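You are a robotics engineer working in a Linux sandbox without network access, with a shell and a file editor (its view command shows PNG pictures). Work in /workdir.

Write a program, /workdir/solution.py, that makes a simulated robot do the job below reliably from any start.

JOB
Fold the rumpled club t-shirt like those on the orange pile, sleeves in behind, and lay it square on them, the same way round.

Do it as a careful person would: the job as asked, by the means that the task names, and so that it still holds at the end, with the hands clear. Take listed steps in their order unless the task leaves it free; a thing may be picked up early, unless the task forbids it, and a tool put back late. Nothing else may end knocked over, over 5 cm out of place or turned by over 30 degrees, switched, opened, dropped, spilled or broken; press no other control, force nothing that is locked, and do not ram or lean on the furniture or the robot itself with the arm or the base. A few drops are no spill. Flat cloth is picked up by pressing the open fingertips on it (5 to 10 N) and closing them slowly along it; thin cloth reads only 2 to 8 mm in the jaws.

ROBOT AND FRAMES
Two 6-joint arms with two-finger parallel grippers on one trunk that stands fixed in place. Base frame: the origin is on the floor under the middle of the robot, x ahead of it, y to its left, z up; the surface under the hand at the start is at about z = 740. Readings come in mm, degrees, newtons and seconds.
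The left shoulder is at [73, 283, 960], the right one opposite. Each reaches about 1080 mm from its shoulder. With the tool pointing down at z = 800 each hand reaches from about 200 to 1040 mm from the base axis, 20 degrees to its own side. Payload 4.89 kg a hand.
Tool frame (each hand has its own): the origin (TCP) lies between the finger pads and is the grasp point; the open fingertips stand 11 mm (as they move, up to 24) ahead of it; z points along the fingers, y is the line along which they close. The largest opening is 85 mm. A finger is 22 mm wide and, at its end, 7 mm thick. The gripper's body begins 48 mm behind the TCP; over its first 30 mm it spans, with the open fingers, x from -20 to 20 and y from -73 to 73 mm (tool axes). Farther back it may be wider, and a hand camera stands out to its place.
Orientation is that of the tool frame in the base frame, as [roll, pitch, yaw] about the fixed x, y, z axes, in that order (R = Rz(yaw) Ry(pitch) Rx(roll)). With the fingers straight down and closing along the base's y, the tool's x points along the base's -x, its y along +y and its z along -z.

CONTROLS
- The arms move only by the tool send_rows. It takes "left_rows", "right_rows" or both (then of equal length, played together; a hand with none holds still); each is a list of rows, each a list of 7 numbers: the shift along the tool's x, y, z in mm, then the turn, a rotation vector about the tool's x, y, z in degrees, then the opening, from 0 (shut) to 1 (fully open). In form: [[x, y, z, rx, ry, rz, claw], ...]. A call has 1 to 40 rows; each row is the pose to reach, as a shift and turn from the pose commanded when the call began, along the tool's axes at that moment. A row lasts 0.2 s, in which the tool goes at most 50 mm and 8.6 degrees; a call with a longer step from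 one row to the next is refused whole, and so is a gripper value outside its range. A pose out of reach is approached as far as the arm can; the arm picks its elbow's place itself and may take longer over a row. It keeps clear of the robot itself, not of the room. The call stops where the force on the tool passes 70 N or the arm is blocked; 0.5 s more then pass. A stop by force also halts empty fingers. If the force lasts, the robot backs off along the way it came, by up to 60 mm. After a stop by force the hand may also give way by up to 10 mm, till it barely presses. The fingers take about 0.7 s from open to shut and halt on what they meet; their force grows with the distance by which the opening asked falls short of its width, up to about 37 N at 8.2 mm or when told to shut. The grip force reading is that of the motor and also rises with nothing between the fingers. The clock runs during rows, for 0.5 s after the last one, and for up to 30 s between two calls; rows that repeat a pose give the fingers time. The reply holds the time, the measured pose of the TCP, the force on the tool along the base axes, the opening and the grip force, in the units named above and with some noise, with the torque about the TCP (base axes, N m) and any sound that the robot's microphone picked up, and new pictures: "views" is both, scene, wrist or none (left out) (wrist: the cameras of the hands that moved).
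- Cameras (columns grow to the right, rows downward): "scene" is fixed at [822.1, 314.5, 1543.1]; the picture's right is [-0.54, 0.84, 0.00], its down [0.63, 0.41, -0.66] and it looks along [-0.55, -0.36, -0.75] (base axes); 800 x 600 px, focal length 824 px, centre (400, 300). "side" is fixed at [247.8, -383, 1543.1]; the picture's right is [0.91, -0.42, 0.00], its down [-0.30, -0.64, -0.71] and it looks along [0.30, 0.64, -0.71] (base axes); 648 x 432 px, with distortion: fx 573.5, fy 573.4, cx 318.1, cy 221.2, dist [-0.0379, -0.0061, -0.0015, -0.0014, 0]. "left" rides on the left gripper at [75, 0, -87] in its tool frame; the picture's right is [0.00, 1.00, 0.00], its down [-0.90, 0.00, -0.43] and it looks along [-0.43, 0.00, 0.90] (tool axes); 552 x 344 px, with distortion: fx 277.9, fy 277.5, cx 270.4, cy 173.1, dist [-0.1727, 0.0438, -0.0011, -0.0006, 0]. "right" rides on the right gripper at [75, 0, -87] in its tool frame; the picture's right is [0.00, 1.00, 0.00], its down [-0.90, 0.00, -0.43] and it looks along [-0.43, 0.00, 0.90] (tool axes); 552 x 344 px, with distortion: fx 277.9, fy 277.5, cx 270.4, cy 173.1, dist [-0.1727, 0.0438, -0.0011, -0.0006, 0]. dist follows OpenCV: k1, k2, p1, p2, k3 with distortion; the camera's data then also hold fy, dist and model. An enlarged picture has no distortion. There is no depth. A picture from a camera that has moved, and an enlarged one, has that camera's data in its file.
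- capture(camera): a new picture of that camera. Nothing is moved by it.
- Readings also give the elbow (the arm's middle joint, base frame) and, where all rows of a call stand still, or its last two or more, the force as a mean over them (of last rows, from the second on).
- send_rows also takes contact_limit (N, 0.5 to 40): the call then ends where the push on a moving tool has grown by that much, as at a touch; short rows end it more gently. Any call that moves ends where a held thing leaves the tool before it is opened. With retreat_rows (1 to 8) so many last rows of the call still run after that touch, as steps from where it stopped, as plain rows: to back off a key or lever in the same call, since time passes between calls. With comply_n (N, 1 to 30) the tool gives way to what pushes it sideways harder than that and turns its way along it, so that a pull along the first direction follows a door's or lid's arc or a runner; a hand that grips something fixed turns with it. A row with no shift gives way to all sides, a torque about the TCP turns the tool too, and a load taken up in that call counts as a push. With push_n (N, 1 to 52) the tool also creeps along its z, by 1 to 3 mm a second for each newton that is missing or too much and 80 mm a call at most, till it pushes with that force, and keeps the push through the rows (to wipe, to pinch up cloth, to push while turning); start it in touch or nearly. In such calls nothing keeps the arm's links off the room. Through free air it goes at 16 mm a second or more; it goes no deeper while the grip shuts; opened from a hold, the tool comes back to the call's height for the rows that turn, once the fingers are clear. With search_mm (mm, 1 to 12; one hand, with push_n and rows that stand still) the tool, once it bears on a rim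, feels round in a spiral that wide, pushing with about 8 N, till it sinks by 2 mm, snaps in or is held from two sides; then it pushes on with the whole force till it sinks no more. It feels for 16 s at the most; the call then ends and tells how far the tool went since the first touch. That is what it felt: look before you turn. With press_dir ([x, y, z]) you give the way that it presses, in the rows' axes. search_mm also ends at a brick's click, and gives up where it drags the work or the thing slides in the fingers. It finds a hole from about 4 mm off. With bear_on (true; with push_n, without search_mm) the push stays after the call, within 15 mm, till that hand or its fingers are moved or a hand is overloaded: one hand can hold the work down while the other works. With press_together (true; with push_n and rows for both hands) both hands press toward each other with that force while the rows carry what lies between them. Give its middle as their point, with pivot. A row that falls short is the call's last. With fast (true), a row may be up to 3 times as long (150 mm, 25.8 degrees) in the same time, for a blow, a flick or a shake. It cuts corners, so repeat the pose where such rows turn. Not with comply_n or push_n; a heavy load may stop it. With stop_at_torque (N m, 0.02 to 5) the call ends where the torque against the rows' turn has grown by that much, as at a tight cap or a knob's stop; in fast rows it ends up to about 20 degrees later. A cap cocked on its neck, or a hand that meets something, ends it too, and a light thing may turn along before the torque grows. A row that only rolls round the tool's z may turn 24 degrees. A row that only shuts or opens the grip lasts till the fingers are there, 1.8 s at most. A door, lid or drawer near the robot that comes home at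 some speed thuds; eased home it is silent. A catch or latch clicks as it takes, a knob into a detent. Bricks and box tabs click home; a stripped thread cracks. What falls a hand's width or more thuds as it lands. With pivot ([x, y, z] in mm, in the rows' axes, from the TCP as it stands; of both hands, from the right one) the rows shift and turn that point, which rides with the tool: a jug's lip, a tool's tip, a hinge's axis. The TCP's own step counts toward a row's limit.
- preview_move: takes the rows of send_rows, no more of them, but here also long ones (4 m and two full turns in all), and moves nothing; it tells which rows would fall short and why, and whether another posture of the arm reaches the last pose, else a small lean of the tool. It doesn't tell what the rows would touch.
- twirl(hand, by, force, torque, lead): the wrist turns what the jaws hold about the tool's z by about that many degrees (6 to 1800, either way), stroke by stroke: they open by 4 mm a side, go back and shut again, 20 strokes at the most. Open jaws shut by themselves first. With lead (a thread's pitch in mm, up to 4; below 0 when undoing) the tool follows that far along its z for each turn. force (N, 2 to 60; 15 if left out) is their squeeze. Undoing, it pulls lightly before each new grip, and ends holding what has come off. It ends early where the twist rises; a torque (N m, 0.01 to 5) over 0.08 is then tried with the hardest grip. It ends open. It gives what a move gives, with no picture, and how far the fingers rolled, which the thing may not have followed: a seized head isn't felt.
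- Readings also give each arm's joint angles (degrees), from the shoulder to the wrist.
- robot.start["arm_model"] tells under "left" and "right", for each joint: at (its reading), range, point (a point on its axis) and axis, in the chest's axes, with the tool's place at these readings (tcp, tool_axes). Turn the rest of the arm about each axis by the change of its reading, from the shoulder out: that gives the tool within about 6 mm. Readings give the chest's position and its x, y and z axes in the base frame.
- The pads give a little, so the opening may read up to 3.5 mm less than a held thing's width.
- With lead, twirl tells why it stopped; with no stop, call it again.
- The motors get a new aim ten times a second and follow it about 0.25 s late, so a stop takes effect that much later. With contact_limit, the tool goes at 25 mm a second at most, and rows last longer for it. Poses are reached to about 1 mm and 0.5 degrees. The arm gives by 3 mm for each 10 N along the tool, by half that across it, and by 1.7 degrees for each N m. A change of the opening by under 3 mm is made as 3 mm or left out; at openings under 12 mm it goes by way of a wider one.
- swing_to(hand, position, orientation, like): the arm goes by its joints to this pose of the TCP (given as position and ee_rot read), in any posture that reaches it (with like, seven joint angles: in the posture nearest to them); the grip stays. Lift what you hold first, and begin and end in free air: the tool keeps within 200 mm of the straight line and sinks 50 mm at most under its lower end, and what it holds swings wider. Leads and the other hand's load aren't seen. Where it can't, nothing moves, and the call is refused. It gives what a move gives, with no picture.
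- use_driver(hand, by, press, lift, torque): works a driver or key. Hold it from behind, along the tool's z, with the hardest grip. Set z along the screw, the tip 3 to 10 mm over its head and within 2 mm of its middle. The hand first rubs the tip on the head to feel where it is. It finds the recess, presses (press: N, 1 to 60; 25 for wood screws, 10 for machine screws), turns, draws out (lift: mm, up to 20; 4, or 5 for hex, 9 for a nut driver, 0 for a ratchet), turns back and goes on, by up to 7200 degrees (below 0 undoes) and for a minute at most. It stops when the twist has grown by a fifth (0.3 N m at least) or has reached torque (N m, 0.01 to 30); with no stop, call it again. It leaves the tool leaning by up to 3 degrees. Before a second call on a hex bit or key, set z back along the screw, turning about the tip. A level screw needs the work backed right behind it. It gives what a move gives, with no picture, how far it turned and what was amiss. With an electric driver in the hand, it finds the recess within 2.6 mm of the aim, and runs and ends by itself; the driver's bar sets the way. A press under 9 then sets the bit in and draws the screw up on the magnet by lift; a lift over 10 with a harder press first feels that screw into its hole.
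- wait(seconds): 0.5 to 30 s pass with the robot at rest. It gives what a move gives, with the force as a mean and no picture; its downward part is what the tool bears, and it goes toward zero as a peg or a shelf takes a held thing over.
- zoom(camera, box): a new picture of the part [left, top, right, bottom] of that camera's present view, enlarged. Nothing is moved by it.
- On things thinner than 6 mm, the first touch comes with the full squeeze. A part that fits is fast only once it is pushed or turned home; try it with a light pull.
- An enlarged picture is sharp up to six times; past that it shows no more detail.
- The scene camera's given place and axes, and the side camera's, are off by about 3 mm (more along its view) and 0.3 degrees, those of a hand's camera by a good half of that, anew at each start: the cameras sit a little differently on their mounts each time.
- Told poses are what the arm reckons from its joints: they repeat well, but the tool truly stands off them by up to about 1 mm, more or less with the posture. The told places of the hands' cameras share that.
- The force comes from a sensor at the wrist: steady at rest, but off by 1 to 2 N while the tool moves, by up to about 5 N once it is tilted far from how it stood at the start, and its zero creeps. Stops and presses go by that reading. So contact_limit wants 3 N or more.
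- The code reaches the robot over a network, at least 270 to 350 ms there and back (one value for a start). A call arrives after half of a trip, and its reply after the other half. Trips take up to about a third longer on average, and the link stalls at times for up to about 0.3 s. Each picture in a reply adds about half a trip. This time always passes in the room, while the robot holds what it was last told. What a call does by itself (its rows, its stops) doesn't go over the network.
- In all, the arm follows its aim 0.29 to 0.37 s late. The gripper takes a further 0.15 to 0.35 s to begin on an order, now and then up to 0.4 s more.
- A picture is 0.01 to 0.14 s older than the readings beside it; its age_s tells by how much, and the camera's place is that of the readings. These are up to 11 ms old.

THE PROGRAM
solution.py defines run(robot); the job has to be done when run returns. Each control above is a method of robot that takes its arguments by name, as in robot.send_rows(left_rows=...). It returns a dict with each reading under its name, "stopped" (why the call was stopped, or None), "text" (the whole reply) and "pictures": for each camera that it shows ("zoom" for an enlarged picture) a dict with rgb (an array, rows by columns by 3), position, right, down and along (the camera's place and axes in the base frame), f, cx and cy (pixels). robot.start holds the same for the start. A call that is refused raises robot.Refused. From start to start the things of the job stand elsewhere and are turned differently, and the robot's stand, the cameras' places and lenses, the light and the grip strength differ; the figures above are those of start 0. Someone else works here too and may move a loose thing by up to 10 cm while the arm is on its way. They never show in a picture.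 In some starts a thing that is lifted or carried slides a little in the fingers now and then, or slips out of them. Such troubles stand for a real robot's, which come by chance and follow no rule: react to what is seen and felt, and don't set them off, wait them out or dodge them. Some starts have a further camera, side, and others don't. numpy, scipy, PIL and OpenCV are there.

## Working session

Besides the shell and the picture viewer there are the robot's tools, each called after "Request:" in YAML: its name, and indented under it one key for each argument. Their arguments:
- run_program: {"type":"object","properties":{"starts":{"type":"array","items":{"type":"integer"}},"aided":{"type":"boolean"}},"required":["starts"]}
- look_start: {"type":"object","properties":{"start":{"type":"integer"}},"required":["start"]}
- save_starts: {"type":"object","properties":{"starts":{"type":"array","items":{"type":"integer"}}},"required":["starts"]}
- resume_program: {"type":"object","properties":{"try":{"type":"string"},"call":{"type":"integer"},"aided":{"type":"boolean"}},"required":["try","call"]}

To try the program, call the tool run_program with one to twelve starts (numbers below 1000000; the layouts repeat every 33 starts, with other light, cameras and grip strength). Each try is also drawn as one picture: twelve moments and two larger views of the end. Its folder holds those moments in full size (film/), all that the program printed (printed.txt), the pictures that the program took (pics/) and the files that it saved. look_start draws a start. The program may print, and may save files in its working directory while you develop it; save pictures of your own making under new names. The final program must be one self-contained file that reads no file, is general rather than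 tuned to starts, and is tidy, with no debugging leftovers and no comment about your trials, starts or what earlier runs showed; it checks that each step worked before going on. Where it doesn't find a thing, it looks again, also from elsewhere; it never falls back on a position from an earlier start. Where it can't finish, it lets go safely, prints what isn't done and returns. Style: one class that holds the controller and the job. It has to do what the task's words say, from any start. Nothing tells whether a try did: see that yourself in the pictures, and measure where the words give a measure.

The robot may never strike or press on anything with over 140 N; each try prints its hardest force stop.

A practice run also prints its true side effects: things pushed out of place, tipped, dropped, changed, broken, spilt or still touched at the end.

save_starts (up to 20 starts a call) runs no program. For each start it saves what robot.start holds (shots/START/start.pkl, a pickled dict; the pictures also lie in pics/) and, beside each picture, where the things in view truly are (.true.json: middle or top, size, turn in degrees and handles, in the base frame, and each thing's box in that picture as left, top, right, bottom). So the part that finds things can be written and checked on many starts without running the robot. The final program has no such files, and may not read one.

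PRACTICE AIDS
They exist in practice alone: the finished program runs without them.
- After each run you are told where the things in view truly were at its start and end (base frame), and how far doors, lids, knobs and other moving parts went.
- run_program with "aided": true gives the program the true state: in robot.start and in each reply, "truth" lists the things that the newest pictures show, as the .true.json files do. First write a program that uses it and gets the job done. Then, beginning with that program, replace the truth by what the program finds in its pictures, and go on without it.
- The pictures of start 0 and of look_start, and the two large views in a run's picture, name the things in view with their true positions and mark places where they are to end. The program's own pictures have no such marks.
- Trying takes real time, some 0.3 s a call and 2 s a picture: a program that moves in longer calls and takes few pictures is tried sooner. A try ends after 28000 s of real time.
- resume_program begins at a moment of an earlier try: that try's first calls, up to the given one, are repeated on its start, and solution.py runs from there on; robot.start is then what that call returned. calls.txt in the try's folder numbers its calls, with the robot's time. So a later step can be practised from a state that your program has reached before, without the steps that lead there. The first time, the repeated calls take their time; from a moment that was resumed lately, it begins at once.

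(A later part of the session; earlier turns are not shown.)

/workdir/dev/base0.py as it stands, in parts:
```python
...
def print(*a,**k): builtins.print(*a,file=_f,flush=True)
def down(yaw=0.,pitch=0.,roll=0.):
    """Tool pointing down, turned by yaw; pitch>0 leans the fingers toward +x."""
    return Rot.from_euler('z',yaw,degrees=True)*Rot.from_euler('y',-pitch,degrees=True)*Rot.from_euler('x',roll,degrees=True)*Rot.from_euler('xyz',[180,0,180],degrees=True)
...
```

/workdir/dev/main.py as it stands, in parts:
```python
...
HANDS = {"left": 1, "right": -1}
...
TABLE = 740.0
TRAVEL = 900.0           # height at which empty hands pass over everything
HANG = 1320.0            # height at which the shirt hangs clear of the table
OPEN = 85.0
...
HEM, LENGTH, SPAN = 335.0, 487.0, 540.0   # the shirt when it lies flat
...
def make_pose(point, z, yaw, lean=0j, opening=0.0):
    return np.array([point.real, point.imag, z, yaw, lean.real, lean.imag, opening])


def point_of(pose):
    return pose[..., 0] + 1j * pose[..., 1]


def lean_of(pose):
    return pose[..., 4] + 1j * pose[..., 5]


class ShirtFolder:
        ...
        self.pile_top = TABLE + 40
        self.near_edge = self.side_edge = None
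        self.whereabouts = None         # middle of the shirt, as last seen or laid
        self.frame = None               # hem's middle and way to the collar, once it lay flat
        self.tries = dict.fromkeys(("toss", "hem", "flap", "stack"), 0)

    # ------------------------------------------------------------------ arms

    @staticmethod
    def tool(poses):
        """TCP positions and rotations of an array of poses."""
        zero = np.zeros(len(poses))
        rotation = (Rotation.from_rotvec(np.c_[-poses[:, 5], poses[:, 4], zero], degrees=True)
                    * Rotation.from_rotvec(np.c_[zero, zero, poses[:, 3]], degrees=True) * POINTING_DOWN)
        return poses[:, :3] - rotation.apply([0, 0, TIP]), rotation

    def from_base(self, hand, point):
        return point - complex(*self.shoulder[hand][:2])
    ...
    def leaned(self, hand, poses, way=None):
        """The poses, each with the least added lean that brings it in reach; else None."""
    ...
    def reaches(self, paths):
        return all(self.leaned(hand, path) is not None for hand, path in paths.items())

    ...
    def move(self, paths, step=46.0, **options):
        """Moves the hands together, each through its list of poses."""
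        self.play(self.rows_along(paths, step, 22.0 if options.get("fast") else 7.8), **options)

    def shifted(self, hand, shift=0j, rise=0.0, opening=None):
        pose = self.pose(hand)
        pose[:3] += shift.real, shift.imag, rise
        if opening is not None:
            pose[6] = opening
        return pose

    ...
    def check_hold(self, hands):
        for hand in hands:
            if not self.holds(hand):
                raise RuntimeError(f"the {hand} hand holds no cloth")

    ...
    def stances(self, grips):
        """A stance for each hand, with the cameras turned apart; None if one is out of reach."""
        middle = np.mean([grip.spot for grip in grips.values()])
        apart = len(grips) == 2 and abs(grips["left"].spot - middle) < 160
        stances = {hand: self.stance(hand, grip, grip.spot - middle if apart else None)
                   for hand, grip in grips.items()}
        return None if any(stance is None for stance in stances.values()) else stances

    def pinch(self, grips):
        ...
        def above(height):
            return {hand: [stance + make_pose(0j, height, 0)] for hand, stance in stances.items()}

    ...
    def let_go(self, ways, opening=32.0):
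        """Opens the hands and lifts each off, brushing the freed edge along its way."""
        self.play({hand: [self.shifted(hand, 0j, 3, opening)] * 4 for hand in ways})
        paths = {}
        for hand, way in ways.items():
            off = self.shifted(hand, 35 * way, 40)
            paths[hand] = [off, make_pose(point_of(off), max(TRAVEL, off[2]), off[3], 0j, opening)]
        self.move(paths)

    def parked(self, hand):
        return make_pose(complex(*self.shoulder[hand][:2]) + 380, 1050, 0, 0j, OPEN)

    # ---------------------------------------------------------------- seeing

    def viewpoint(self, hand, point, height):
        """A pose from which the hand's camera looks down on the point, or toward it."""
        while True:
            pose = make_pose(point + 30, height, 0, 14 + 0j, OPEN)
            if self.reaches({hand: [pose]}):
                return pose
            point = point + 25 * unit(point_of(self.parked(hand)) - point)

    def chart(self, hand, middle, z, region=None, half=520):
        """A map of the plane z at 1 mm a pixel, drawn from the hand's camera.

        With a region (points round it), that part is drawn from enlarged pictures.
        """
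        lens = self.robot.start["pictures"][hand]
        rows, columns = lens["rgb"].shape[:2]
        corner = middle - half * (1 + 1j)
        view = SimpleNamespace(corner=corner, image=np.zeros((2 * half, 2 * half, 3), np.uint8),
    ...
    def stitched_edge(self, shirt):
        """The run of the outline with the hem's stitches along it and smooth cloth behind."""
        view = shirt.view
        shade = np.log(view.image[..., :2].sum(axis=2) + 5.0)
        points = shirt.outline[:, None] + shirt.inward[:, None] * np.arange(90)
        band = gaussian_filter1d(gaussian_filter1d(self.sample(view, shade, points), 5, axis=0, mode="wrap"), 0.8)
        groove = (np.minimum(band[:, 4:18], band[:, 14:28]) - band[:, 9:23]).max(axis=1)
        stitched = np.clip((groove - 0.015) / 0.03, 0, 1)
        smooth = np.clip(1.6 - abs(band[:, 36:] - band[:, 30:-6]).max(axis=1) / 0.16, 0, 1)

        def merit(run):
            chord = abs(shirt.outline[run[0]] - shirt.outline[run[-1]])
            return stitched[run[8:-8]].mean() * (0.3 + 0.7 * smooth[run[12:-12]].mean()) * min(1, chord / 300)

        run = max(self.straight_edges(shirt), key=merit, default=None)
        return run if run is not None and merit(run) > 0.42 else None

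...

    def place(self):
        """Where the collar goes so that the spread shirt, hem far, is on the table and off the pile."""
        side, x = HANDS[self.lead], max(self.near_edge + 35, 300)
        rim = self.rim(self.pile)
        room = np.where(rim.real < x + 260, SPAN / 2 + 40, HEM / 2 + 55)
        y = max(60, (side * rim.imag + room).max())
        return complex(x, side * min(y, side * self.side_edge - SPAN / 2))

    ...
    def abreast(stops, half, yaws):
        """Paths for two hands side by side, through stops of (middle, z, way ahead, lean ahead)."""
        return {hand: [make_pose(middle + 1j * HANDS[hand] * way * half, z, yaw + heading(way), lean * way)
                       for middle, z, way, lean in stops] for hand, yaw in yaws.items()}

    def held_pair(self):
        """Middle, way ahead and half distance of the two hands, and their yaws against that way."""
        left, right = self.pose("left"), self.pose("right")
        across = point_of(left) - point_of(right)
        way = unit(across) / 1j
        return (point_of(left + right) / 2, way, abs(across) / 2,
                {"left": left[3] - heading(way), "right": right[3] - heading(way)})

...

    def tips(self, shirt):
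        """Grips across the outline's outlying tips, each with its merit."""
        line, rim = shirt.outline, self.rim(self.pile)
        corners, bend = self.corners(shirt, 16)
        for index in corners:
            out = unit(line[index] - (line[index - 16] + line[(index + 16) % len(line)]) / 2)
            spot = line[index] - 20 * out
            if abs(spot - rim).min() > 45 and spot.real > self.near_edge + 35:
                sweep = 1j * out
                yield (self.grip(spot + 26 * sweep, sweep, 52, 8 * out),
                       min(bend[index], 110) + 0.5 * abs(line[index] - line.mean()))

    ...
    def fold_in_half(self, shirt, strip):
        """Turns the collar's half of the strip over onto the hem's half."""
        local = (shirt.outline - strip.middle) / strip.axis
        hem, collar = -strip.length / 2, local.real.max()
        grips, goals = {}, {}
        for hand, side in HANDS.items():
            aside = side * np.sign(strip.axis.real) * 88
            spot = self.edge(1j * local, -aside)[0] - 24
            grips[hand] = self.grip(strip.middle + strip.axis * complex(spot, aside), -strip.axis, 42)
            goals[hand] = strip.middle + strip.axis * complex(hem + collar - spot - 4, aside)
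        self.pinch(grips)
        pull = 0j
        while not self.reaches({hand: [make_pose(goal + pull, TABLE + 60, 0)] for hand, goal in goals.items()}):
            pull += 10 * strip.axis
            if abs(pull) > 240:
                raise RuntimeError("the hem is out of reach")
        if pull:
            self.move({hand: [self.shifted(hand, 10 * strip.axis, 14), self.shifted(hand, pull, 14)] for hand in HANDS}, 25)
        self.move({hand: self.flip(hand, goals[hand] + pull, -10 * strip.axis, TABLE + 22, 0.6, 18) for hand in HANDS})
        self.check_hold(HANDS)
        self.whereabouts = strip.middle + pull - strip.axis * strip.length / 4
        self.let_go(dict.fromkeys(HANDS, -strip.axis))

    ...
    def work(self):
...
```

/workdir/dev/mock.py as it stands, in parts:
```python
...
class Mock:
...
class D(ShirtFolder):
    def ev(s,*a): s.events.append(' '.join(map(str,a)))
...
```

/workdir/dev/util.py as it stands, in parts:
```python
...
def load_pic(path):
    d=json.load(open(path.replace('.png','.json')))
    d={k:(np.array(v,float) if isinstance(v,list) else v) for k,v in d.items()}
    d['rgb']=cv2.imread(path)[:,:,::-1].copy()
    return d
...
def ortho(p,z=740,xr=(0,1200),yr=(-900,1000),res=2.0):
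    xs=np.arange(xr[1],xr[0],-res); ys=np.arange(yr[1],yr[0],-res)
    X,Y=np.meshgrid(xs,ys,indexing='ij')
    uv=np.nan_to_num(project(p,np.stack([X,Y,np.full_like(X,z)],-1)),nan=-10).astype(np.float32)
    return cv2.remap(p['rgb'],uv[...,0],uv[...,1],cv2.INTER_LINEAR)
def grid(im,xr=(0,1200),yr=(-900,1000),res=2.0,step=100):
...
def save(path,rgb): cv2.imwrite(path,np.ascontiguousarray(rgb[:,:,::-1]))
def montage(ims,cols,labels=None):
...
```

```bash
cd /workdir/dev; cat mock.py; cat util.py; cat show.py
```

```text
import sys,traceback
from util import *
from main import *
import main
LAY=json.load(open('layouts.json'))
NEAR={8:260,11:260,19:260,4:310,17:310,18:360,15:460}
FLAT=np.array([167j,287+177j,290+225j,392+268j,445+147j,487+56j,474,487-56j,445-147j,392-268j,290-225j,287-177j,-167j])
HEAP=np.array([445+110j,425+85j,430+20j,430-50j,470-108j,500-80j,560-85j,604-62j,590-20j,570+40j,520+85j,475+80j])-(500-5j)
class Mock:
    class Refused(Exception): pass
    def __init__(s,k):
        s.start=pickle.load(open(f'../shots/{k}/start.pkl','rb')); L=LAY[str(k)]; s.k=k
        s.near=NEAR.get(k,210); s.left=L['left']; s.pile=complex(*L['pile']); s.pa=turn(L['yaw']+90)
        s.poly=HEAP+complex(*L['heap']); s.logo=None; s.t=0; s.stitch=None
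        s.p={h:np.array(s.start[h+'_position'],float) for h in HANDS}; s.R={h:Rotation.from_euler('xyz',s.start[h+'_ee_rot'],degrees=True) for h in HANDS}
        s.c={h:1. for h in HANDS}; s.nz=0; s.awake=0; s.maxlean=0
    def send_rows(s,contact_limit=None,push_n=None,fast=False,**rows):
        stopped=None; out={}
        for key,rs in rows.items():
            h=key[:-5]; rs=np.array(rs); assert len(rs)<=40
            if contact_limit: rs=rs[:1]*[.3,.3,.3,0,0,0,1]; stopped='touch'
            full=np.vstack([np.zeros(7),rs]); m=3 if fast else 1
            d=np.linalg.norm(np.diff(full[:,:3],axis=0),axis=1).max(); Q=Rotation.from_rotvec(full[:,3:6],degrees=True)
            a=np.degrees((Q[:-1].inv()*Q[1:]).magnitude()).max()
            assert d<=50*m and a<=8.6*m,(d,a)
            RR=s.R[h]*Q; PP=s.p[h]+s.R[h].apply(full[:,:3])
            cam=(PP+RR.apply([95,0,-80]))[:,2].min()
            if cam<790: print('   camera low',h,round(cam),np.round(PP[-1]))
            s.maxlean=max(s.maxlean,np.degrees(np.arccos(-RR.apply([0,0,1])[:,2].min().clip(-1,1))),np.degrees(np.arccos(-RR.apply([0,0,1])[:,2].max().clip(-1,1))))
            s.p[h]=PP[-1]; s.R[h]=RR[-1]; s.c[h]=rs[-1,6]; n=len(rs)
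        s.t+=n*.2+1
        if any(s.c[h]==0 or s.p[h][2]<880 for h in HANDS): s.awake+=n*.2+1
        for h in HANDS:
            out.update({h+'_position':s.p[h].tolist(),h+'_ee_rot':s.R[h].as_euler('xyz',degrees=True).tolist(),h+'_width':max(s.c[h]*85,2 if s.t>3 else 0),h+'_gripper_force':30,h+'_force':[0,0,0]})
        return dict(out,t=s.t,stopped=stopped)
    def zoom(s,camera,box):
        s.nz+=1; s.t+=.5
        R=s.R[camera]; eye=s.p[camera]+R.apply([75,0,-87]); ax=R.apply([[0,1,0],[-.903,0,-.43],[-.43,0,.903]])
        k=552/(box[2]-box[0]); f=270*k; cx=(270-box[0])*k; cy=(173-box[1])*k
        assert box[0]>=0 and box[1]>=0 and box[2]<=552 and box[3]<=344
        def px(pts,z):
            q=(np.c_[pts.real,pts.imag,np.full(len(pts),z)]-eye)@ax.T; q[:,2]=np.maximum(q[:,2],20)
            return np.round(np.c_[f*q[:,0]/q[:,2]+cx,f*q[:,1]/q[:,2]+cy]*16).astype(np.int32)
        im=np.full((347,552,3),(120,112,100),np.uint8); fill=lambda p,z,c:cv2.fillPoly(im,[px(p,z)],c,cv2.LINE_AA,4)
        sq=np.array([1+1j,-1+1j,-1-1j,1-1j]); rect=lambda a,b:sq.real*a+1j*sq.imag*b
        fill(complex(s.near+360,s.left-700)+rect(360,700),740,(180,176,170))
        if s.poly is not None: fill(s.poly,746,(170,78,25))
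        if s.logo is not None: fill(s.logo+rect(30,30),750,(220,220,210))
        if s.stitch is not None: cv2.polylines(im,[px(s.stitch,746)],False,(130,55,20),3,cv2.LINE_AA,4)
        fill(s.pile+s.pa*rect(124,111),781,(170,78,25)); fill(s.pile+s.pa*(rect(35,55)-60),781,(220,220,210))
        return {'pictures':{'zoom':dict(rgb=im,position=eye,right=ax[0],down=ax[1],along=ax[2],f=f,cx=cx,cy=cy)}}
class D(ShirtFolder):
    def ev(s,*a): s.events.append(' '.join(map(str,a)))
    def hang_and_lay(s,length,widest,yaws=None,shake=False,sideways=False):
        super().hang_and_lay(length,widest,yaws,shake,sideways); m=s.robot; e=s.whereabouts+length/2+20
        if yaws: m.poly=e-np.array([0+130j,180+190j,370+190j,380-140j,250-200j,0-130j]); m.stitch=e-np.array([356+190j,366-140j]); s.ev('toss',round(e.real))
        else: m.poly=e-FLAT; m.stitch=None; s.ev('hem',round(e.real))
    def drag(s,shirt,way,distance):
        super().drag(shirt,way,distance); m=s.robot; m.poly=m.poly+way*distance; s.ev('drag',round(distance))
        if m.stitch is not None: m.stitch=m.stitch+way*distance
    def pinch(s,g): super().pinch(g); s.g=g
    def fold_flap(s,flap):
        super().fold_flap(flap); m=s.robot; l=(m.poly-s.frame.origin)/s.frame.axis
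        for g in s.g.values():
            q=(g.spot-s.frame.origin)/s.frame.axis
            sel=(np.sign(l.imag)==np.sign(q.imag))&((l.real>200)==(q.real>200)); l[sel]=l[sel].real+1j*l[sel].imag.clip(-107,107)
        m.poly=s.frame.origin+s.frame.axis*l; s.ev('flap',''.join(h[0] for h in s.g))
    def fold_in_half(s,shirt,strip):
        super().fold_in_half(shirt,strip); m=s.robot; s.ev('half',round(s.whereabouts.real))
        m.poly=s.whereabouts+strip.axis*np.array([122+107j,-122+107j,-122-107j,122-107j]); m.logo=s.whereabouts+strip.axis*60
    def stack(s,p,**k):
        super().stack(p,**k); s.robot.poly=s.robot.logo=None; s.ev('stack')
    def recover(s,t):
        s.ev('TROUBLE',t); s.n=getattr(s,'n',0)+1
        if s.n>1: traceback.print_exc(limit=-3); raise KeyboardInterrupt
        super().recover(t)
for k in map(int,sys.argv[1:]):
    m=Mock(k); d=D(m); d.events=[]
    try: d.work()
    except KeyboardInterrupt: pass
    print(k,'near',round(d.near_edge),m.near,'side',round(d.side_edge),m.left,'top',round(d.pile_top),'place',np.round(d.place()),'t',round(m.t),'awake',round(m.awake),'zooms',m.nz,'lean',round(m.maxlean),d.events,flush=True)
import numpy as np, cv2, json, pickle, glob, os
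def load_pic(path):
    d=json.load(open(path.replace('.png','.json')))
    d={k:(np.array(v,float) if isinstance(v,list) else v) for k,v in d.items()}
    d['rgb']=cv2.imread(path)[:,:,::-1].copy()
    return d
def project(p,P):
    P=np.asarray(P,float)-p['position']
    z=P@p['along']; zz=np.where(z>1,z,np.nan)
    x=P@p['right']/zz; y=P@p['down']/zz
    if p.get('dist') is not None:
        k1,k2,p1,p2,k3=p['dist']; r2=x*x+y*y
        r2=np.where(r2<2.2,r2,np.nan)
        g=1+k1*r2+k2*r2*r2+k3*r2**3
        x,y=x*g+2*p1*x*y+p2*(r2+2*x*x), y*g+p1*(r2+2*y*y)+2*p2*x*y
    return np.stack([p['f']*x+p['cx'],p.get('fy',p['f'])*y+p['cy']],-1)
def ortho(p,z=740,xr=(0,1200),yr=(-900,1000),res=2.0):
    xs=np.arange(xr[1],xr[0],-res); ys=np.arange(yr[1],yr[0],-res)
    X,Y=np.meshgrid(xs,ys,indexing='ij')
    uv=np.nan_to_num(project(p,np.stack([X,Y,np.full_like(X,z)],-1)),nan=-10).astype(np.float32)
    return cv2.remap(p['rgb'],uv[...,0],uv[...,1],cv2.INTER_LINEAR)
def grid(im,xr=(0,1200),yr=(-900,1000),res=2.0,step=100):
    im=im.copy()
    for x in range(int(np.ceil(xr[0]/step))*step,xr[1]+1,step):
        r=int((xr[1]-x)/res); cv2.line(im,(0,r),(8,r),(0,255,0),1); cv2.putText(im,str(x),(10,r+4),0,0.35,(0,255,0),1)
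        for y in range(int(np.ceil(yr[0]/step))*step,yr[1]+1,step):
            cv2.circle(im,(int((yr[1]-y)/res),r),1,(0,160,255),-1)
    for y in range(int(np.ceil(yr[0]/step))*step,yr[1]+1,step):
        c=int((yr[1]-y)/res); cv2.putText(im,str(y),(c-12,im.shape[0]-4),0,0.33,(0,255,0),1)
    return im
def save(path,rgb): cv2.imwrite(path,np.ascontiguousarray(rgb[:,:,::-1]))
def montage(ims,cols,labels=None):
    h=max(i.shape[0] for i in ims); w=max(i.shape[1] for i in ims)
    rows=(len(ims)+cols-1)//cols
    out=np.zeros((rows*h,cols*w,3),np.uint8)
    for k,im in enumerate(ims):
        r,c=divmod(k,cols); im=np.ascontiguousarray(im).copy()
        if labels is not None: cv2.putText(im,str(labels[k]),(4,16),0,0.5,(0,255,0),1,cv2.LINE_AA)
        out[r*h:r*h+im.shape[0],c*w:c*w+im.shape[1]]=im
    return out
import sys
from util import *
# show.py run cam cols width [filter...]
def show(runs,cam,cols,width,sel=None,out='../pics/a.png'):
    ims=[];lab=[]
    for run in runs:
        for f in sorted(glob.glob(f'../runs/{run}/pics/*.png')):
            n=os.path.basename(f)[:-4]
            if not any(n.endswith(c) for c in cam.split(',')): continue
            if sel and not(sel[0]<=int(n[:3])<=sel[1]): continue
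            im=cv2.imread(f)[:,:,::-1]; ims.append(cv2.resize(im,(width,int(im.shape[0]*width/im.shape[1])),interpolation=cv2.INTER_AREA)); lab.append(run.split('start')[1]+' '+n)
    save(out,montage(ims,cols,lab))
if __name__=='__main__':
    a=sys.argv; show(a[1].split(','),a[2],int(a[3]),int(a[4]),(int(a[5]),int(a[6])) if len(a)>5 else None)
```

```bash
cd /workdir/dev; sed -n 835,872p main.py; cat t1.py; cat layouts.json | head -c 3000; ls ../runs | tail -30
```

```text
            other = next(hand for hand in HANDS if hand not in holding)
            self.move({other: [self.shifted(other, 0j, 60, 40), self.parked(other)]})
            self.draw_out(holding[0])
            return
        if holding:
            _, _, half, yaws = self.held_pair()
            self.whereabouts = self.place() + 150
            self.move(self.abreast([(self.whereabouts - 100, TABLE + 350, 1 + 0j, 0),
                                    (self.whereabouts + 100, TABLE + 40, 1 + 0j, 0)], half, yaws))
        self.let_go(dict.fromkeys(HANDS, 0j), 45)

    def work(self):
        troubles = (RuntimeError, self.robot.Refused)
        try:
            self.survey()
        except troubles as trouble:
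            print(f"Not done, nothing was touched: {trouble}.")
            return
        last_trouble = "time ran out"
        while self.reading["t"] < TIME_LIMIT:
            try:
                if self.advance():
                    print("The shirt lies folded on the pile.")
                    return
            except troubles as trouble:
                last_trouble = trouble
                self.recover(trouble)
        print(f"Not done: the shirt is not folded neatly on the pile ({last_trouble}).")

    def recover(self, trouble):
        try:
            self.put_down()
        except (RuntimeError, self.robot.Refused):
            self.let_go(dict.fromkeys(HANDS, 0j), 45)


def run(robot):
    ShirtFolder(robot).work()
from util import *
import importlib,main
from main import *
class Fake:
    Refused=ValueError
    def __init__(s): s.start=pickle.load(open('../shots/0/start.pkl','rb')); s.q=[]
    def zoom(s,camera,box): return {'pictures':{'zoom':s.q.pop(0)}}
def view_of(F,pics,c,z=746):
    v=None
    for p in pics:
        F.robot.q=[p]; w=F.chart('left',c,z)
        if v is None: v=w
        else:
            v.image[w.seen]=w.image[w.seen]; v.seen|=w.seen
    red,green,blue=cv2.split(cv2.GaussianBlur(v.image.astype(np.float32),(0,0),1))
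    v.orange=(blue<0.45*red)&(green<0.72*red)&(red>30)
    return v
if __name__=='__main__':
  F=ShirtFolder(Fake()); F.near_edge=210
  F.pile=SimpleNamespace(middle=400-600j,axis=1,length=244,width=215)
  ims=[];lab=[]
  for s in (1,16,5,6,7,9,13,0,3,12):
    fs=sorted(glob.glob(f'../runs/008_start{s}/pics/*_zoom.png'))
    for a,b in zip(fs[::2],fs[1::2]):
        pa,pb=load_pic(a),load_pic(b)
        v=view_of(F,[pb,pa],complex(520,pa['position'][1]))
        g=F.garments(v)[0]
        bs=[b for b in (F.body(g,r) for r in F.straight_edges(g)) if b]
        b=min(bs,key=lambda b:b.flaw,default=None)
        r=F.stitched_edge(g)
        im=v.image.copy(); px=lambda p:(int((p-v.corner).imag),int((p-v.corner).real))
        if r is not None:
            for p in g.outline[r]: cv2.circle(im,px(p),3,(0,255,0),-1)
        if b: cv2.line(im,px(b.origin),px(b.origin+b.axis*b.length),(0,0,255),2)
        for gr,m in F.tips(g): cv2.line(im,px(gr.spot),px(gr.spot-gr.sweep*gr.width),(255,255,0),max(1,int(m/50)))
        ims.append(cv2.resize(im[190:-190,190:-190][::-1,::-1],(400,400),interpolation=cv2.INTER_AREA));lab.append(f'{s} {a[-12:-9]} '+(f'flaw {b.flaw:.2f} L{b.length:.0f}' if b else '')+f' {g.whole} {g.logo is not None}')
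  save('../pics/a.png',montage(ims[:16],4,lab))
{"0": {"near": 210, "left": 656, "pile": [430.0, -277.0], "yaw": -68.0, "heap": [500.0, -5.0], "key": [529.1, 328.5, 1103.7]}, "1": {"near": 204, "left": 650, "pile": [477.0, -376.0], "yaw": -89.0, "heap": [534.0, 68.0], "key": [589.8, 267.9, 1045.9]}, "2": {"near": 212, "left": 804, "pile": [682.0, -155.0], "yaw": -85.0, "heap": [665.0, 166.0], "key": [548.1, 456.1, 1040.1]}, "3": {"near": 204, "left": 548, "pile": [437.0, -427.0], "yaw": -98.0, "heap": [486.0, -82.0], "key": [606.9, 137.9, 1039.6]}, "4": {"near": 306, "left": 650, "pile": [527.0, -395.0], "yaw": -82.0, "heap": [645.0, 58.0], "key": [630.0, 282.4, 1002.7]}, "5": {"near": 208, "left": 600, "pile": [442.0, -366.0], "yaw": -94.0, "heap": [471.0, -42.0], "key": [526.5, 192.3, 1085.4]}, "6": {"near": 208, "left": 648, "pile": [550.0, -370.0], "yaw": -80.0, "heap": [510.0, 107.0], "key": [529.6, 308.7, 1014.9]}, "7": {"near": 208, "left": 648, "pile": [457.0, -344.0], "yaw": -68.0, "heap": [518.0, -10.0], "key": [541.8, 321.2, 1046.6]}, "8": {"near": 256, "left": 598, "pile": [530.0, -318.0], "yaw": -100.0, "heap": [607.0, -55.0], "key": [535.4, 165.5, 1014.5]}, "9": {"near": 204, "left": 748, "pile": [559.0, -252.0], "yaw": -58.0, "heap": [523.0, 169.0], "key": [501.5, 450.9, 1062.7]}, "10": {"near": 204, "left": 848, "pile": [566.0, -214.0], "yaw": -93.0, "heap": [630.0, 278.0], "key": [455.2, 386.6, 1057.5]}, "11": {"near": 256, "left": 602, "pile": [450.0, -385.0], "yaw": -97.0, "heap": [552.0, -52.0], "key": [536.1, 164.2, 1025.9]}, "12": {"near": 206, "left": 652, "pile": [541.0, -295.0], "yaw": -88.0, "heap": [429.0, 67.0], "key": [578.5, 276.1, 1106.6]}, "13": {"near": 202, "left": 648, "pile": [437.0, -286.0], "yaw": -100.0, "heap": [495.0, 17.0], "key":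 [590.4, 251.2, 1009.7]}, "14": {"near": 184, "left": 748, "pile": [671.0, -288.0], "yaw": -95.0, "heap": [614.0, 192.0], "key": [532.4, 385.9, 1005.4]}, "15": {"near": 196, "left": 896, "pile": [696.0, -17.0], "yaw": -66.0, "heap": [771.0, 313.0], "key": [455.8, 469.4, 1063.9]}, "16": {"near": 208, "left": 650, "pile": [361.0, -287.0], "yaw": -90.0, "heap": [542.0, -8.0], "key": [659.2, 319.4, 1023.7]}, "17": {"near": 312, "left": 756, "pile": [504.0, -303.0], "yaw": -103.0, "heap": [620.0, 114.0], "key": [600.8, 428.3, 1015.5]}, "18": {"near": 352, "left": 996, "pile": [704.0, 29.0], "yaw": -66.0, "heap": [640.0, 340.0], "key": [494.9, 547.7, 1087.2]}, "19": {"near": 254, "left": 596, "pile": [445.0, -349.0], "yaw": -107.0, "heap": [608.0, 35.0], "key": [621.9, 249.2, 1003.9]}}002_start0
003_start0
003_start1
003_start3
003_start7
004_start0
005_start0
006_start0
007_start0
008_start0
008_start1
008_start12
008_start13
008_start15
008_start16
008_start18
008_start3
008_start5
008_start6
008_start7
008_start9
```

```bash
cd /workdir/dev; cat > t2.py <<'EOF'
import sys
sys.argv=['x']
from mock import *
class E(D):
    def as_packet(s,g):
        r=super().as_packet(g)
        if s.frame and r is None: 
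            print('as_packet None',g.logo,g.whole,g.area)
            save('../pics/a.png',g.view.image[::-1,::-1])
            if s.events[-1].startswith('half'): raise KeyboardInterrupt
        return r
m=Mock(0); d=E(m); d.events=[]
try: d.work()
except KeyboardInterrupt: pass
print(d.events)
EOF
time python3 t2.py
```

```text
as_packet None None True 140873
as_packet None None True 101877
as_packet None (605.6008557029002+181.7954439319733j) False 52581
['toss 730', 'hem 787', 'flap rl', 'flap rl', 'half 666']
real	0m1.898s
user	0m2.066s
sys	0m0.152s
```

View /workdir/pics/a.png

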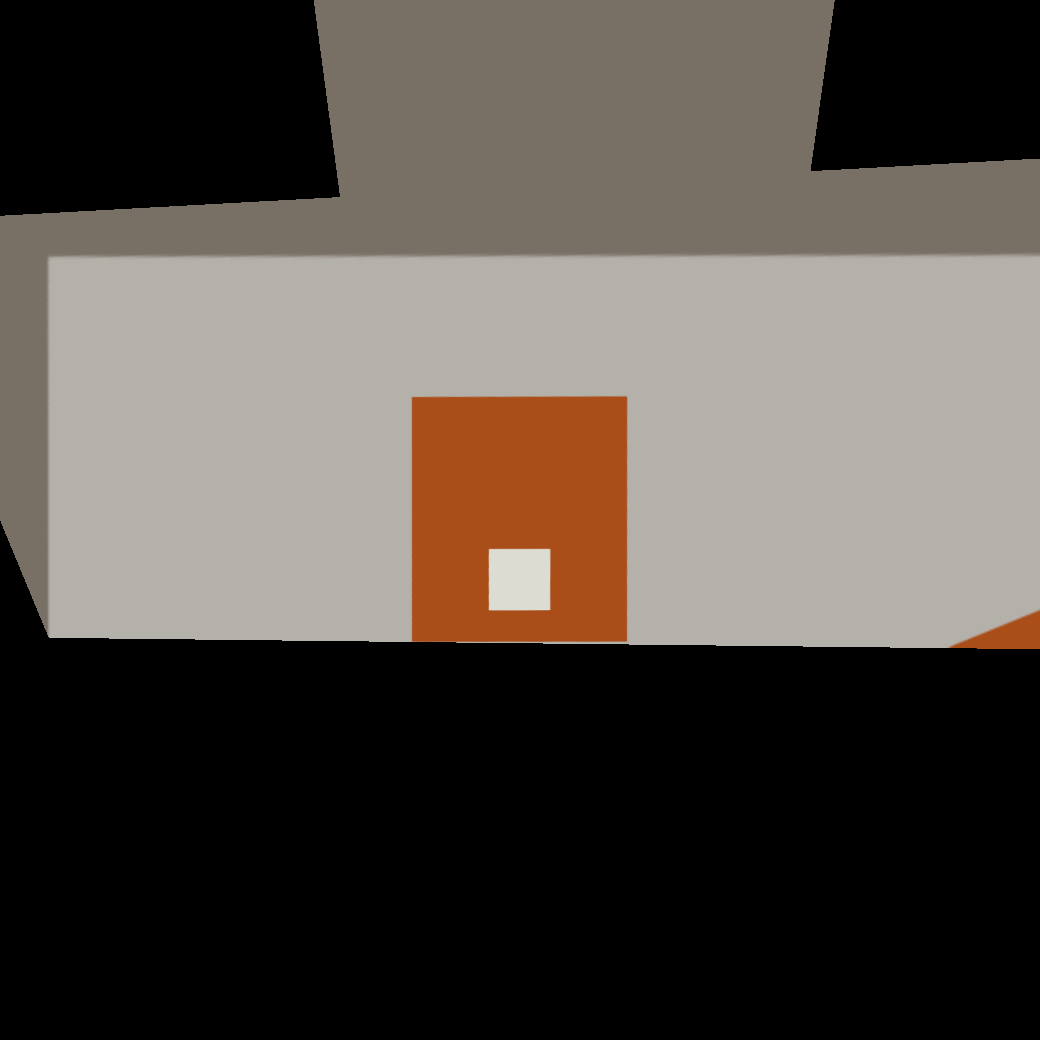

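```bash
cd /workdir/dev; python3 - <<'EOF'
s=open('main.py').read()
old=s[s.index('    def viewpoint('):s.index('    def chart(')]
new='''    def viewpoint(self, hand, target, height):
        """A pose from which the hand's camera looks down on the target, or toward it."""
        for point in np.linspace(target, point_of(self.parked(hand)), 30):
            lean = 14 - np.degrees(np.arctan((target - point).real / (height + 100 - TABLE)))
            pose = make_pose(point + 30, height, 0, complex(lean), OPEN)
            reached = self.leaned(hand, pose)
            if reached is not None and abs(lean_of(reached[0]) - lean) < 1:
                break
        return pose

'''
s=s.replace(old,new)
open('main.py','w').write(s)
s=open('mock.py').read()
s=s.replace("m.stitch=e-np.array([356+190j,366-140j]); s.ev('toss'","m.logo=None; m.stitch=e-np.array([356+190j,366-140j]); s.ev('toss'")
open('mock.py','w').write(s)
EOF
(python3 mock.py 0 1 2 3 4 5 6 7 8 9 > m1.txt 2>&1 &  python3 mock.py 10 11 12 13 14 15 16 17 18 19 > m2.txt 2>&1; wait); cat m1.txt m2.txt
```

```text
The shirt lies folded on the pile.
0 near 226 210 side 656 656 top 780 place (300+182j) t 188 awake 86 zooms 74 lean 30 ['toss 730', 'hem 787', 'flap rl', 'flap rl', 'half 666', 'stack']
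The shirt lies folded on the pile.
1 near 225 210 side 651 650 top 782 place (300+60j) t 190 awake 87 zooms 74 lean 30 ['toss 730', 'hem 787', 'flap rl', 'flap rl', 'half 666', 'stack']
The shirt lies folded on the pile.
2 near 225 210 side 807 804 top 781 place (300+254j) t 214 awake 97 zooms 83 lean 30 ['toss 730', 'hem 787', 'flap rl', 'flap l', 'flap l', 'half 666', 'stack']
The shirt lies folded on the pile.
3 near 225 210 side 550 548 top 780 place (300+60j) t 192 awake 87 zooms 74 lean 30 ['toss 730', 'hem 787', 'flap rl', 'flap rl', 'half 666', 'stack']
The shirt lies folded on the pile.
4 near 309 310 side 650 650 top 781 place (344+60j) t 191 awake 87 zooms 74 lean 30 ['toss 774', 'hem 831', 'flap rl', 'flap rl', 'half 712', 'stack']
The shirt lies folded on the pile.
5 near 225 210 side 600 600 top 781 place (300+63j) t 190 awake 86 zooms 74 lean 30 ['toss 730', 'hem 787', 'flap rl', 'flap rl', 'half 666', 'stack']
The shirt lies folded on the pile.
6 near 227 210 side 649 648 top 781 place (300+60j) t 190 awake 86 zooms 74 lean 30 ['toss 730', 'hem 787', 'flap rl', 'flap rl', 'half 666', 'stack']
The shirt lies folded on the pile.
7 near 226 210 side 649 648 top 781 place (300+115j) t 191 awake 86 zooms 74 lean 30 ['toss 730', 'hem 787', 'flap rl', 'flap rl', 'half 666', 'stack']
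The shirt lies folded on the pile.
8 near 258 260 side 600 598 top 781 place (300+122j) t 191 awake 87 zooms 74 lean 30 ['toss 730', 'hem 787', 'flap rl', 'flap rl', 'half 666', 'stack']
The shirt lies folded on the pile.
9 near 224 210 side 750 748 top 781 place (300+178j) t 190 awake 86 zooms 74 lean 30 ['toss 730', 'hem 787', 'flap rl', 'flap rl', 'half 666', 'stack']
The shirt lies folded on the pile.
10 near 226 210 side 850 848 top 781 place (300+213j) t 211 awake 96 zooms 83 lean 30 ['toss 730', 'hem 787', 'flap rl', 'flap l', 'flap l', 'half 666', 'stack']
The shirt lies folded on the pile.
11 near 257 260 side 603 602 top 781 place (300+60j) t 191 awake 87 zooms 74 lean 30 ['toss 730', 'hem 787', 'flap rl', 'flap rl', 'half 666', 'stack']
The shirt lies folded on the pile.
12 near 224 210 side 653 652 top 781 place (300+126j) t 188 awake 86 zooms 74 lean 30 ['toss 730', 'hem 787', 'flap rl', 'flap rl', 'half 666', 'stack']
The shirt lies folded on the pile.
13 near 224 210 side 651 648 top 781 place (300+155j) t 190 awake 87 zooms 74 lean 30 ['toss 730', 'hem 787', 'flap rl', 'flap rl', 'half 666', 'stack']
The shirt lies folded on the pile.
14 near 226 210 side 750 748 top 782 place (300+143j) t 190 awake 86 zooms 74 lean 33 ['toss 730', 'hem 787', 'flap rl', 'flap rl', 'half 666', 'stack']
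Traceback (most recent call last):
  File "/workdir/dev/main.py", line 592, in hang_and_lay
    self.move({hand: lift[hand] + up[hand] for hand in HANDS})
    ~~~~~~~~~^^^^^^^^^^^^^^^^^^^^^^^^^^^^^^^^^^^^^^^^^^^^^^^^^
  File "/workdir/dev/main.py", line 175, in move
    self.play(self.rows_along(paths, step, 22.0 if options.get("fast") else 7.8), **options)
              ~~~~~~~~~~~~~~~^^^^^^^^^^^^^^^^^^^^^^^^^^^^^^^^^^^^^^^^^^^^^^^^^^^
  File "/workdir/dev/main.py", line 139, in rows_along
    raise RuntimeError(f"the {hand} hand cannot reach {np.round(goal[:3])}")
RuntimeError: the right hand cannot reach [ 563.  340. 1280.]
15 near 458 460 side 897 896 top 781 place (493+434j) t 56 awake 13 zooms 32 lean 18 ['TROUBLE the right hand cannot reach [ 563.  340. 1280.]', 'TROUBLE the right hand cannot reach [ 563.  340. 1280.]']
The shirt lies folded on the pile.
16 near 224 210 side 651 650 top 782 place (300+133j) t 191 awake 87 zooms 74 lean 30 ['toss 730', 'hem 787', 'flap rl', 'flap rl', 'half 666', 'stack']
The shirt lies folded on the pile.
17 near 309 310 side 757 756 top 782 place (344+142j) t 190 awake 87 zooms 74 lean 30 ['toss 774', 'hem 831', 'flap rl', 'flap rl', 'half 711', 'stack']
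Traceback (most recent call last):
  File "/workdir/dev/main.py", line 597, in hang_and_lay
    self.move(self.abreast([(hang, HANG - drop, way, 0) for drop in (145, 0) * 3], half, yaws), 148, fast=True)
    ~~~~~~~~~^^^^^^^^^^^^^^^^^^^^^^^^^^^^^^^^^^^^^^^^^^^^^^^^^^^^^^^^^^^^^^^^^^^^^^^^^^^^^^^^^^^^^^^^^^^^^^^^^^
  File "/workdir/dev/main.py", line 175, in move
    self.play(self.rows_along(paths, step, 22.0 if options.get("fast") else 7.8), **options)
              ~~~~~~~~~~~~~~~^^^^^^^^^^^^^^^^^^^^^^^^^^^^^^^^^^^^^^^^^^^^^^^^^^^
  File "/workdir/dev/main.py", line 139, in rows_along
    raise RuntimeError(f"the {hand} hand cannot reach {np.round(goal[:3])}")
RuntimeError: the right hand cannot reach [ 464.  327. 1320.]
18 near 359 360 side 998 996 top 781 place (394+430j) t 77 awake 33 zooms 33 lean 35 ['TROUBLE the right hand cannot reach [809. 328. 795.]', 'TROUBLE the right hand cannot reach [ 464.  327. 1320.]']
The shirt lies folded on the pile.
19 near 258 260 side 598 596 top 780 place (300+103j) t 191 awake 87 zooms 74 lean 30 ['toss 730', 'hem 787', 'flap rl', 'flap rl', 'half 666', 'stack']
```

```bash
cd /workdir/dev; python3 - <<'EOF'
from util import *
ims=[]
for k in (15,18):
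    for c in ('scene','right'):
        p=load_pic(f'../shots/{k}/pics/000_{c}.png')
        ims.append(grid(ortho(p,res=2.6),res=2.6))
save('../pics/a.png',montage(ims,2))
EOF
cat ../shots/15/pics/000_scene.true.json | head -c 2500
```

```text
{"time_s": 0.0, "things": [{"name": "orange t-shirt", "centre": [771.0, 313.0, 770.0], "corners": [[649.0, 367.0, 755.0], [800.0, 212.0, 753.0], [889.0, 322.0, 746.0], [734.0, 407.0, 749.0]], "top_z": 828.0, "own_corners": [[691.0, 304.0, 742.0], [771.0, 283.0, 745.0], [791.0, 230.0, 741.0], [686.0, 376.0, 741.0]], "lies_open": 0.18, "neck": [872.0, 327.0, 749.0], "box": [476, 402, 689, 578]}, {"name": "folded orange t-shirt", "centre": [696.0, -17.0, 771.0], "size": [215.0, 244.0, 21.0], "yaw": -66.0, "tilt": 0, "foot_top_z": [761.0, 781.0]}, {"name": "folded orange t-shirt", "centre": [704.0, -8.0, 750.0], "size": [215.0, 244.0, 21.0], "yaw": -68.0, "tilt": 0, "foot_top_z": [738.0, 762.0]}]}
```

View /workdir/pics/a.png

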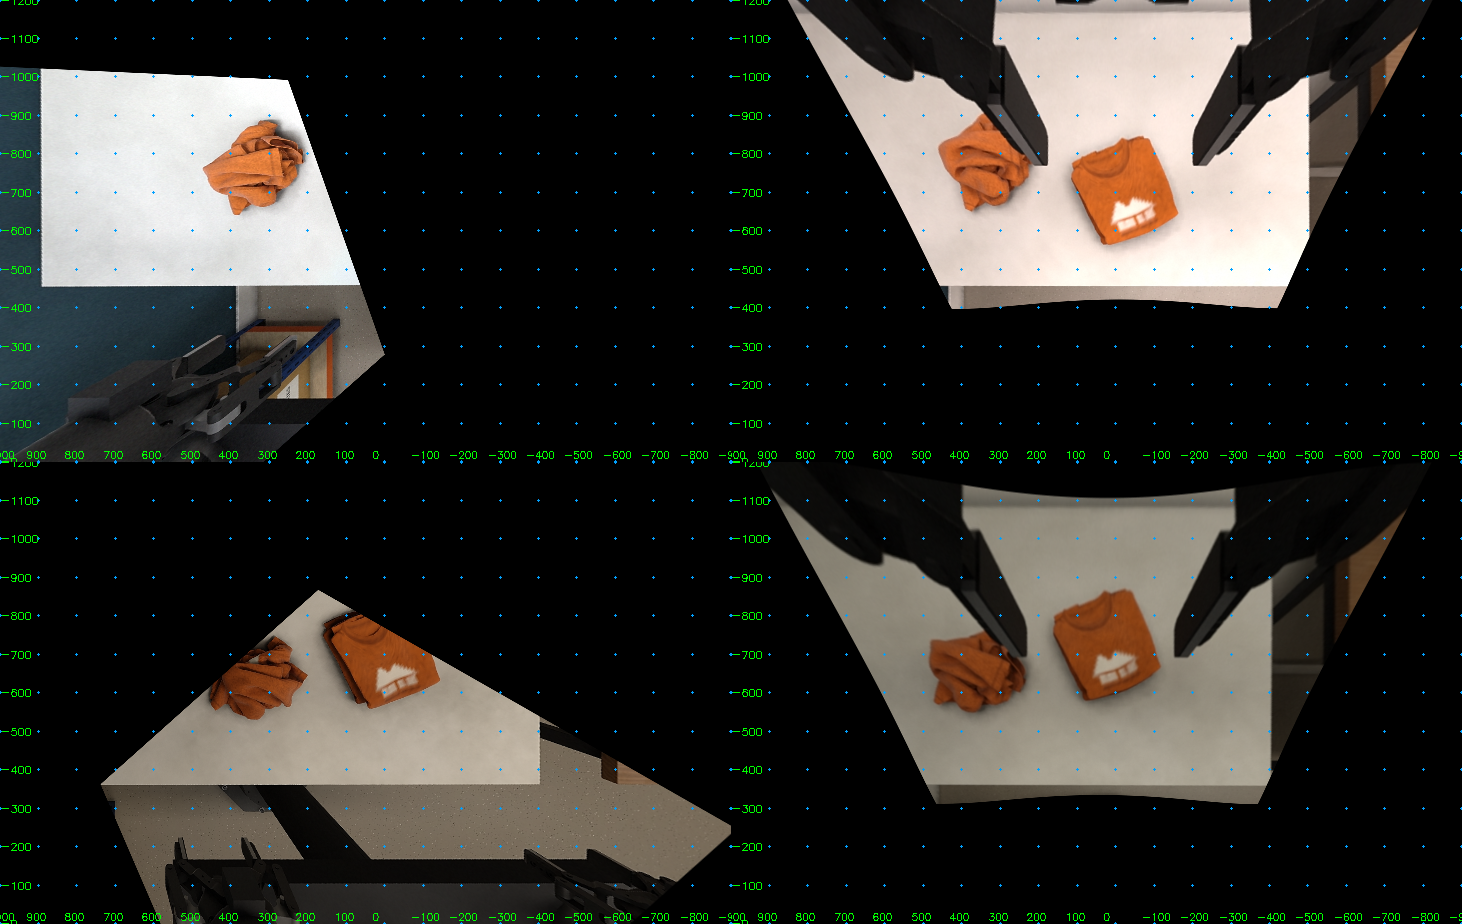

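```bash
cd /workdir/dev; python3 - <<'EOF'
s=open('main.py').read()
old=s[s.index('    def place('):s.index('    @staticmethod\n    def abreast')]
new='''    def place(self, half=0.0, margin=40.0, back=0.0):
        """Where the collar goes so that the spread shirt, hem far, and the hands keep off the pile."""
        side, x = HANDS[self.lead], max(self.near_edge + 35, 300) - back
        rim = self.rim(self.pile, margin)
        room = np.maximum(np.interp(rim.real - x, [100, 200, 225], [SPAN / 2, 230, 180]), half + 20)
        y = max(60, (side * rim.imag + room).max())
        return complex(x, side * min(y, side * self.side_edge - SPAN / 2))

'''
s=s.replace(old,new)
old=s[s.index('    def hang_and_lay('):s.index('    def tips(')]
new='''    def lay_stops(self, start, way, length):
        """The hands' way from hanging the cloth over the start to setting its held edge down."""
        return [(start - 85 * way, TABLE + length + 50, way, 10), (start + 10 * way, TABLE + length - 35, way, 10),
                (start + (length - 35) * way, TABLE + 30, way, 10), (start + length * way, TABLE + 12, way, 10)]

    def hang_and_lay(self, length, widest, yaws=None, shake=False, sideways=False):
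        """Lifts what both hands hold, pulls it taut, and lays it out along the table."""
        middle, held_way, half, held_yaws = self.held_pair()
        lift = self.abreast([(middle, TABLE + 110, held_way, 0)], half, held_yaws)
        yaws = yaws or held_yaws
        way = -1j * HANDS[self.lead] if sideways else 1 + 0j

        def start_for(half):
            for margin, back in [(40, 0), (25, 0)] + [(12, back) for back in range(0, 200, 10)]:
                start = self.place(half, margin, back)
                if sideways:
                    start += 240 - way * (length - 230)
                stops = [(start, HANG, way, 0)] + self.lay_stops(start, way, length)
                if self.reaches(self.abreast(stops, half, yaws)):
                    return start
            raise RuntimeError("there is no place in reach to lay the shirt out")

        hang = start_for(half)
        up = self.abreast([(hang, HANG - 40, way, 0)], half, yaws)
        self.move({hand: lift[hand] + up[hand] for hand in HANDS})
        self.check_hold(HANDS)
        self.move(self.abreast([(hang, HANG - 40, way, 0)], max(half, widest / 2), yaws), contact_limit=3.5)
        half = self.held_pair()[2] - 3
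        start = start_for(half)
        if shake:
            self.move(self.abreast([(start, HANG - drop, way, 0) for drop in (145, 0) * 3], half, yaws), 148, fast=True)
        self.move(self.abreast(self.lay_stops(start, way, length), half, yaws))
        self.check_hold(HANDS)
        self.whereabouts = start + way * length / 2
        self.let_go(dict.fromkeys(HANDS, way))

'''
s=s.replace(old,new)
s=s.replace("complex(hem + collar - spot - 4, aside)","complex(hem + collar - spot - 12, aside)")
s=s.replace("merit(run) > 0.42","merit(run) > 0.5")
open('main.py','w').write(s)
EOF
(python3 mock.py 0 2 14 15 > m1.txt 2>&1 &  python3 mock.py 18 10 16 > m2.txt 2>&1; wait); cat m1.txt m2.txt
```

```text
The shirt lies folded on the pile.
0 near 226 210 side 656 656 top 780 place (300+144j) t 187 awake 85 zooms 74 lean 30 ['toss 730', 'hem 787', 'flap rl', 'flap rl', 'half 666', 'stack']
The shirt lies folded on the pile.
2 near 225 210 side 807 804 top 781 place (300+199j) t 212 awake 96 zooms 83 lean 30 ['toss 730', 'hem 787', 'flap rl', 'flap l', 'flap l', 'half 666', 'stack']
The shirt lies folded on the pile.
14 near 226 210 side 750 748 top 782 place (300+64j) t 188 awake 85 zooms 74 lean 33 ['toss 730', 'hem 787', 'flap rl', 'flap rl', 'half 666', 'stack']
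Traceback (most recent call last):
  File "/workdir/dev/main.py", line 256, in let_go
    self.move(paths)
    ~~~~~~~~~^^^^^^^
  File "/workdir/dev/main.py", line 175, in move
    self.play(self.rows_along(paths, step, 22.0 if options.get("fast") else 7.8), **options)
              ~~~~~~~~~~~~~~~^^^^^^^^^^^^^^^^^^^^^^^^^^^^^^^^^^^^^^^^^^^^^^^^^^^
  File "/workdir/dev/main.py", line 139, in rows_along
    raise RuntimeError(f"the {hand} hand cannot reach {np.round(goal[:3])}")
RuntimeError: the right hand cannot reach [898. 228. 795.]
15 near 458 460 side 897 896 top 781 place (493+375j) t 87 awake 43 zooms 33 lean 34 ['TROUBLE the right hand cannot reach [898. 227. 795.]', 'TROUBLE the right hand cannot reach [898. 228. 795.]']
Traceback (most recent call last):
  File "/workdir/dev/main.py", line 256, in let_go
    self.move(paths)
    ~~~~~~~~~^^^^^^^
  File "/workdir/dev/main.py", line 175, in move
    self.play(self.rows_along(paths, step, 22.0 if options.get("fast") else 7.8), **options)
              ~~~~~~~~~~~~~~~^^^^^^^^^^^^^^^^^^^^^^^^^^^^^^^^^^^^^^^^^^^^^^^^^^^
  File "/workdir/dev/main.py", line 139, in rows_along
    raise RuntimeError(f"the {hand} hand cannot reach {np.round(goal[:3])}")
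RuntimeError: the right hand cannot reach [839. 290. 795.]
18 near 359 360 side 998 996 top 781 place (394+413j) t 84 awake 41 zooms 32 lean 33 ['TROUBLE the right hand cannot reach [839. 291. 795.]', 'TROUBLE the right hand cannot reach [839. 290. 795.]']
The shirt lies folded on the pile.
10 near 226 210 side 850 848 top 781 place (300+211j) t 211 awake 96 zooms 83 lean 30 ['toss 730', 'hem 787', 'flap rl', 'flap l', 'flap l', 'half 666', 'stack']
The shirt lies folded on the pile.
16 near 224 210 side 651 650 top 782 place (300+133j) t 190 awake 87 zooms 74 lean 30 ['toss 730', 'hem 787', 'flap rl', 'flap rl', 'half 666', 'stack']
```

```bash
cd /workdir/dev; python3 - <<'EOF'
s=open('main.py').read()
old=s[s.index('        paths = {}\n        for hand, way in ways.items():'):s.index('    def parked(')]
new='''        paths = {}
        for hand, way in ways.items():
            off = self.drawn_in(hand, self.shifted(hand, 35 * way, 40))
            paths[hand] = [off, self.drawn_in(hand, make_pose(point_of(off), max(TRAVEL, off[2]), off[3], 0j, opening))]
        self.move(paths)

    def drawn_in(self, hand, pose):
        """The pose, shifted toward the hand's parking place as far as reach demands."""
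        for point in np.linspace(point_of(pose), point_of(self.parked(hand)), 100):
            pose = make_pose(point, pose[2], pose[3], lean_of(pose), pose[6])
            if self.reaches({hand: [pose]}):
                break
        return pose

'''
s=s.replace(old,new)
s=s.replace('''            return {hand: [stance + make_pose(0j, height, 0)] for hand, stance in stances.items()}''','''            return {hand: [self.drawn_in(hand, stance + make_pose(0j, height, 0))] for hand, stance in stances.items()}''')
open('main.py','w').write(s)
EOF
(python3 mock.py 15 > m1.txt 2>&1 &  python3 mock.py 18 > m2.txt 2>&1; wait); cat m1.txt m2.txt
```

```text
Traceback (most recent call last):
  File "/workdir/dev/main.py", line 256, in let_go
    self.move(paths)
    ~~~~~~~~~^^^^^^^
  File "/workdir/dev/main.py", line 175, in move
    self.play(self.rows_along(paths, step, 22.0 if options.get("fast") else 7.8), **options)
              ~~~~~~~~~~~~~~~^^^^^^^^^^^^^^^^^^^^^^^^^^^^^^^^^^^^^^^^^^^^^^^^^^^
  File "/workdir/dev/main.py", line 139, in rows_along
    raise RuntimeError(f"the {hand} hand cannot reach {np.round(goal[:3])}")
RuntimeError: the right hand cannot reach [916. 159. 900.]
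15 near 458 460 side 897 896 top 781 place (493+375j) t 117 awake 59 zooms 42 lean 34 ['TROUBLE the right hand cannot reach [885. 207. 900.]', 'toss 883', 'TROUBLE the right hand cannot reach [916. 159. 900.]']
Traceback (most recent call last):
  File "/workdir/dev/main.py", line 779, in fold_in_half
    self.move({hand: self.flip(hand, goals[hand] + pull, -10 * strip.axis, TABLE + 22, 0.6, 18) for hand in HANDS})
    ~~~~~~~~~^^^^^^^^^^^^^^^^^^^^^^^^^^^^^^^^^^^^^^^^^^^^^^^^^^^^^^^^^^^^^^^^^^^^^^^^^^^^^^^^^^^^^^^^^^^^^^^^^^^^^^
  File "/workdir/dev/main.py", line 175, in move
    self.play(self.rows_along(paths, step, 22.0 if options.get("fast") else 7.8), **options)
              ~~~~~~~~~~~~~~~^^^^^^^^^^^^^^^^^^^^^^^^^^^^^^^^^^^^^^^^^^^^^^^^^^^
  File "/workdir/dev/main.py", line 139, in rows_along
    raise RuntimeError(f"the {hand} hand cannot reach {np.round(goal[:3])}")
RuntimeError: the right hand cannot reach [824. 288. 762.]
18 near 359 360 side 998 996 top 781 place (394+413j) t 203 awake 89 zooms 82 lean 35 ['toss 824', 'hem 881', 'flap rl', 'flap l', 'flap l', 'TROUBLE the right hand cannot reach [837. 267. 900.]', 'TROUBLE the right hand cannot reach [824. 288. 762.]']
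```

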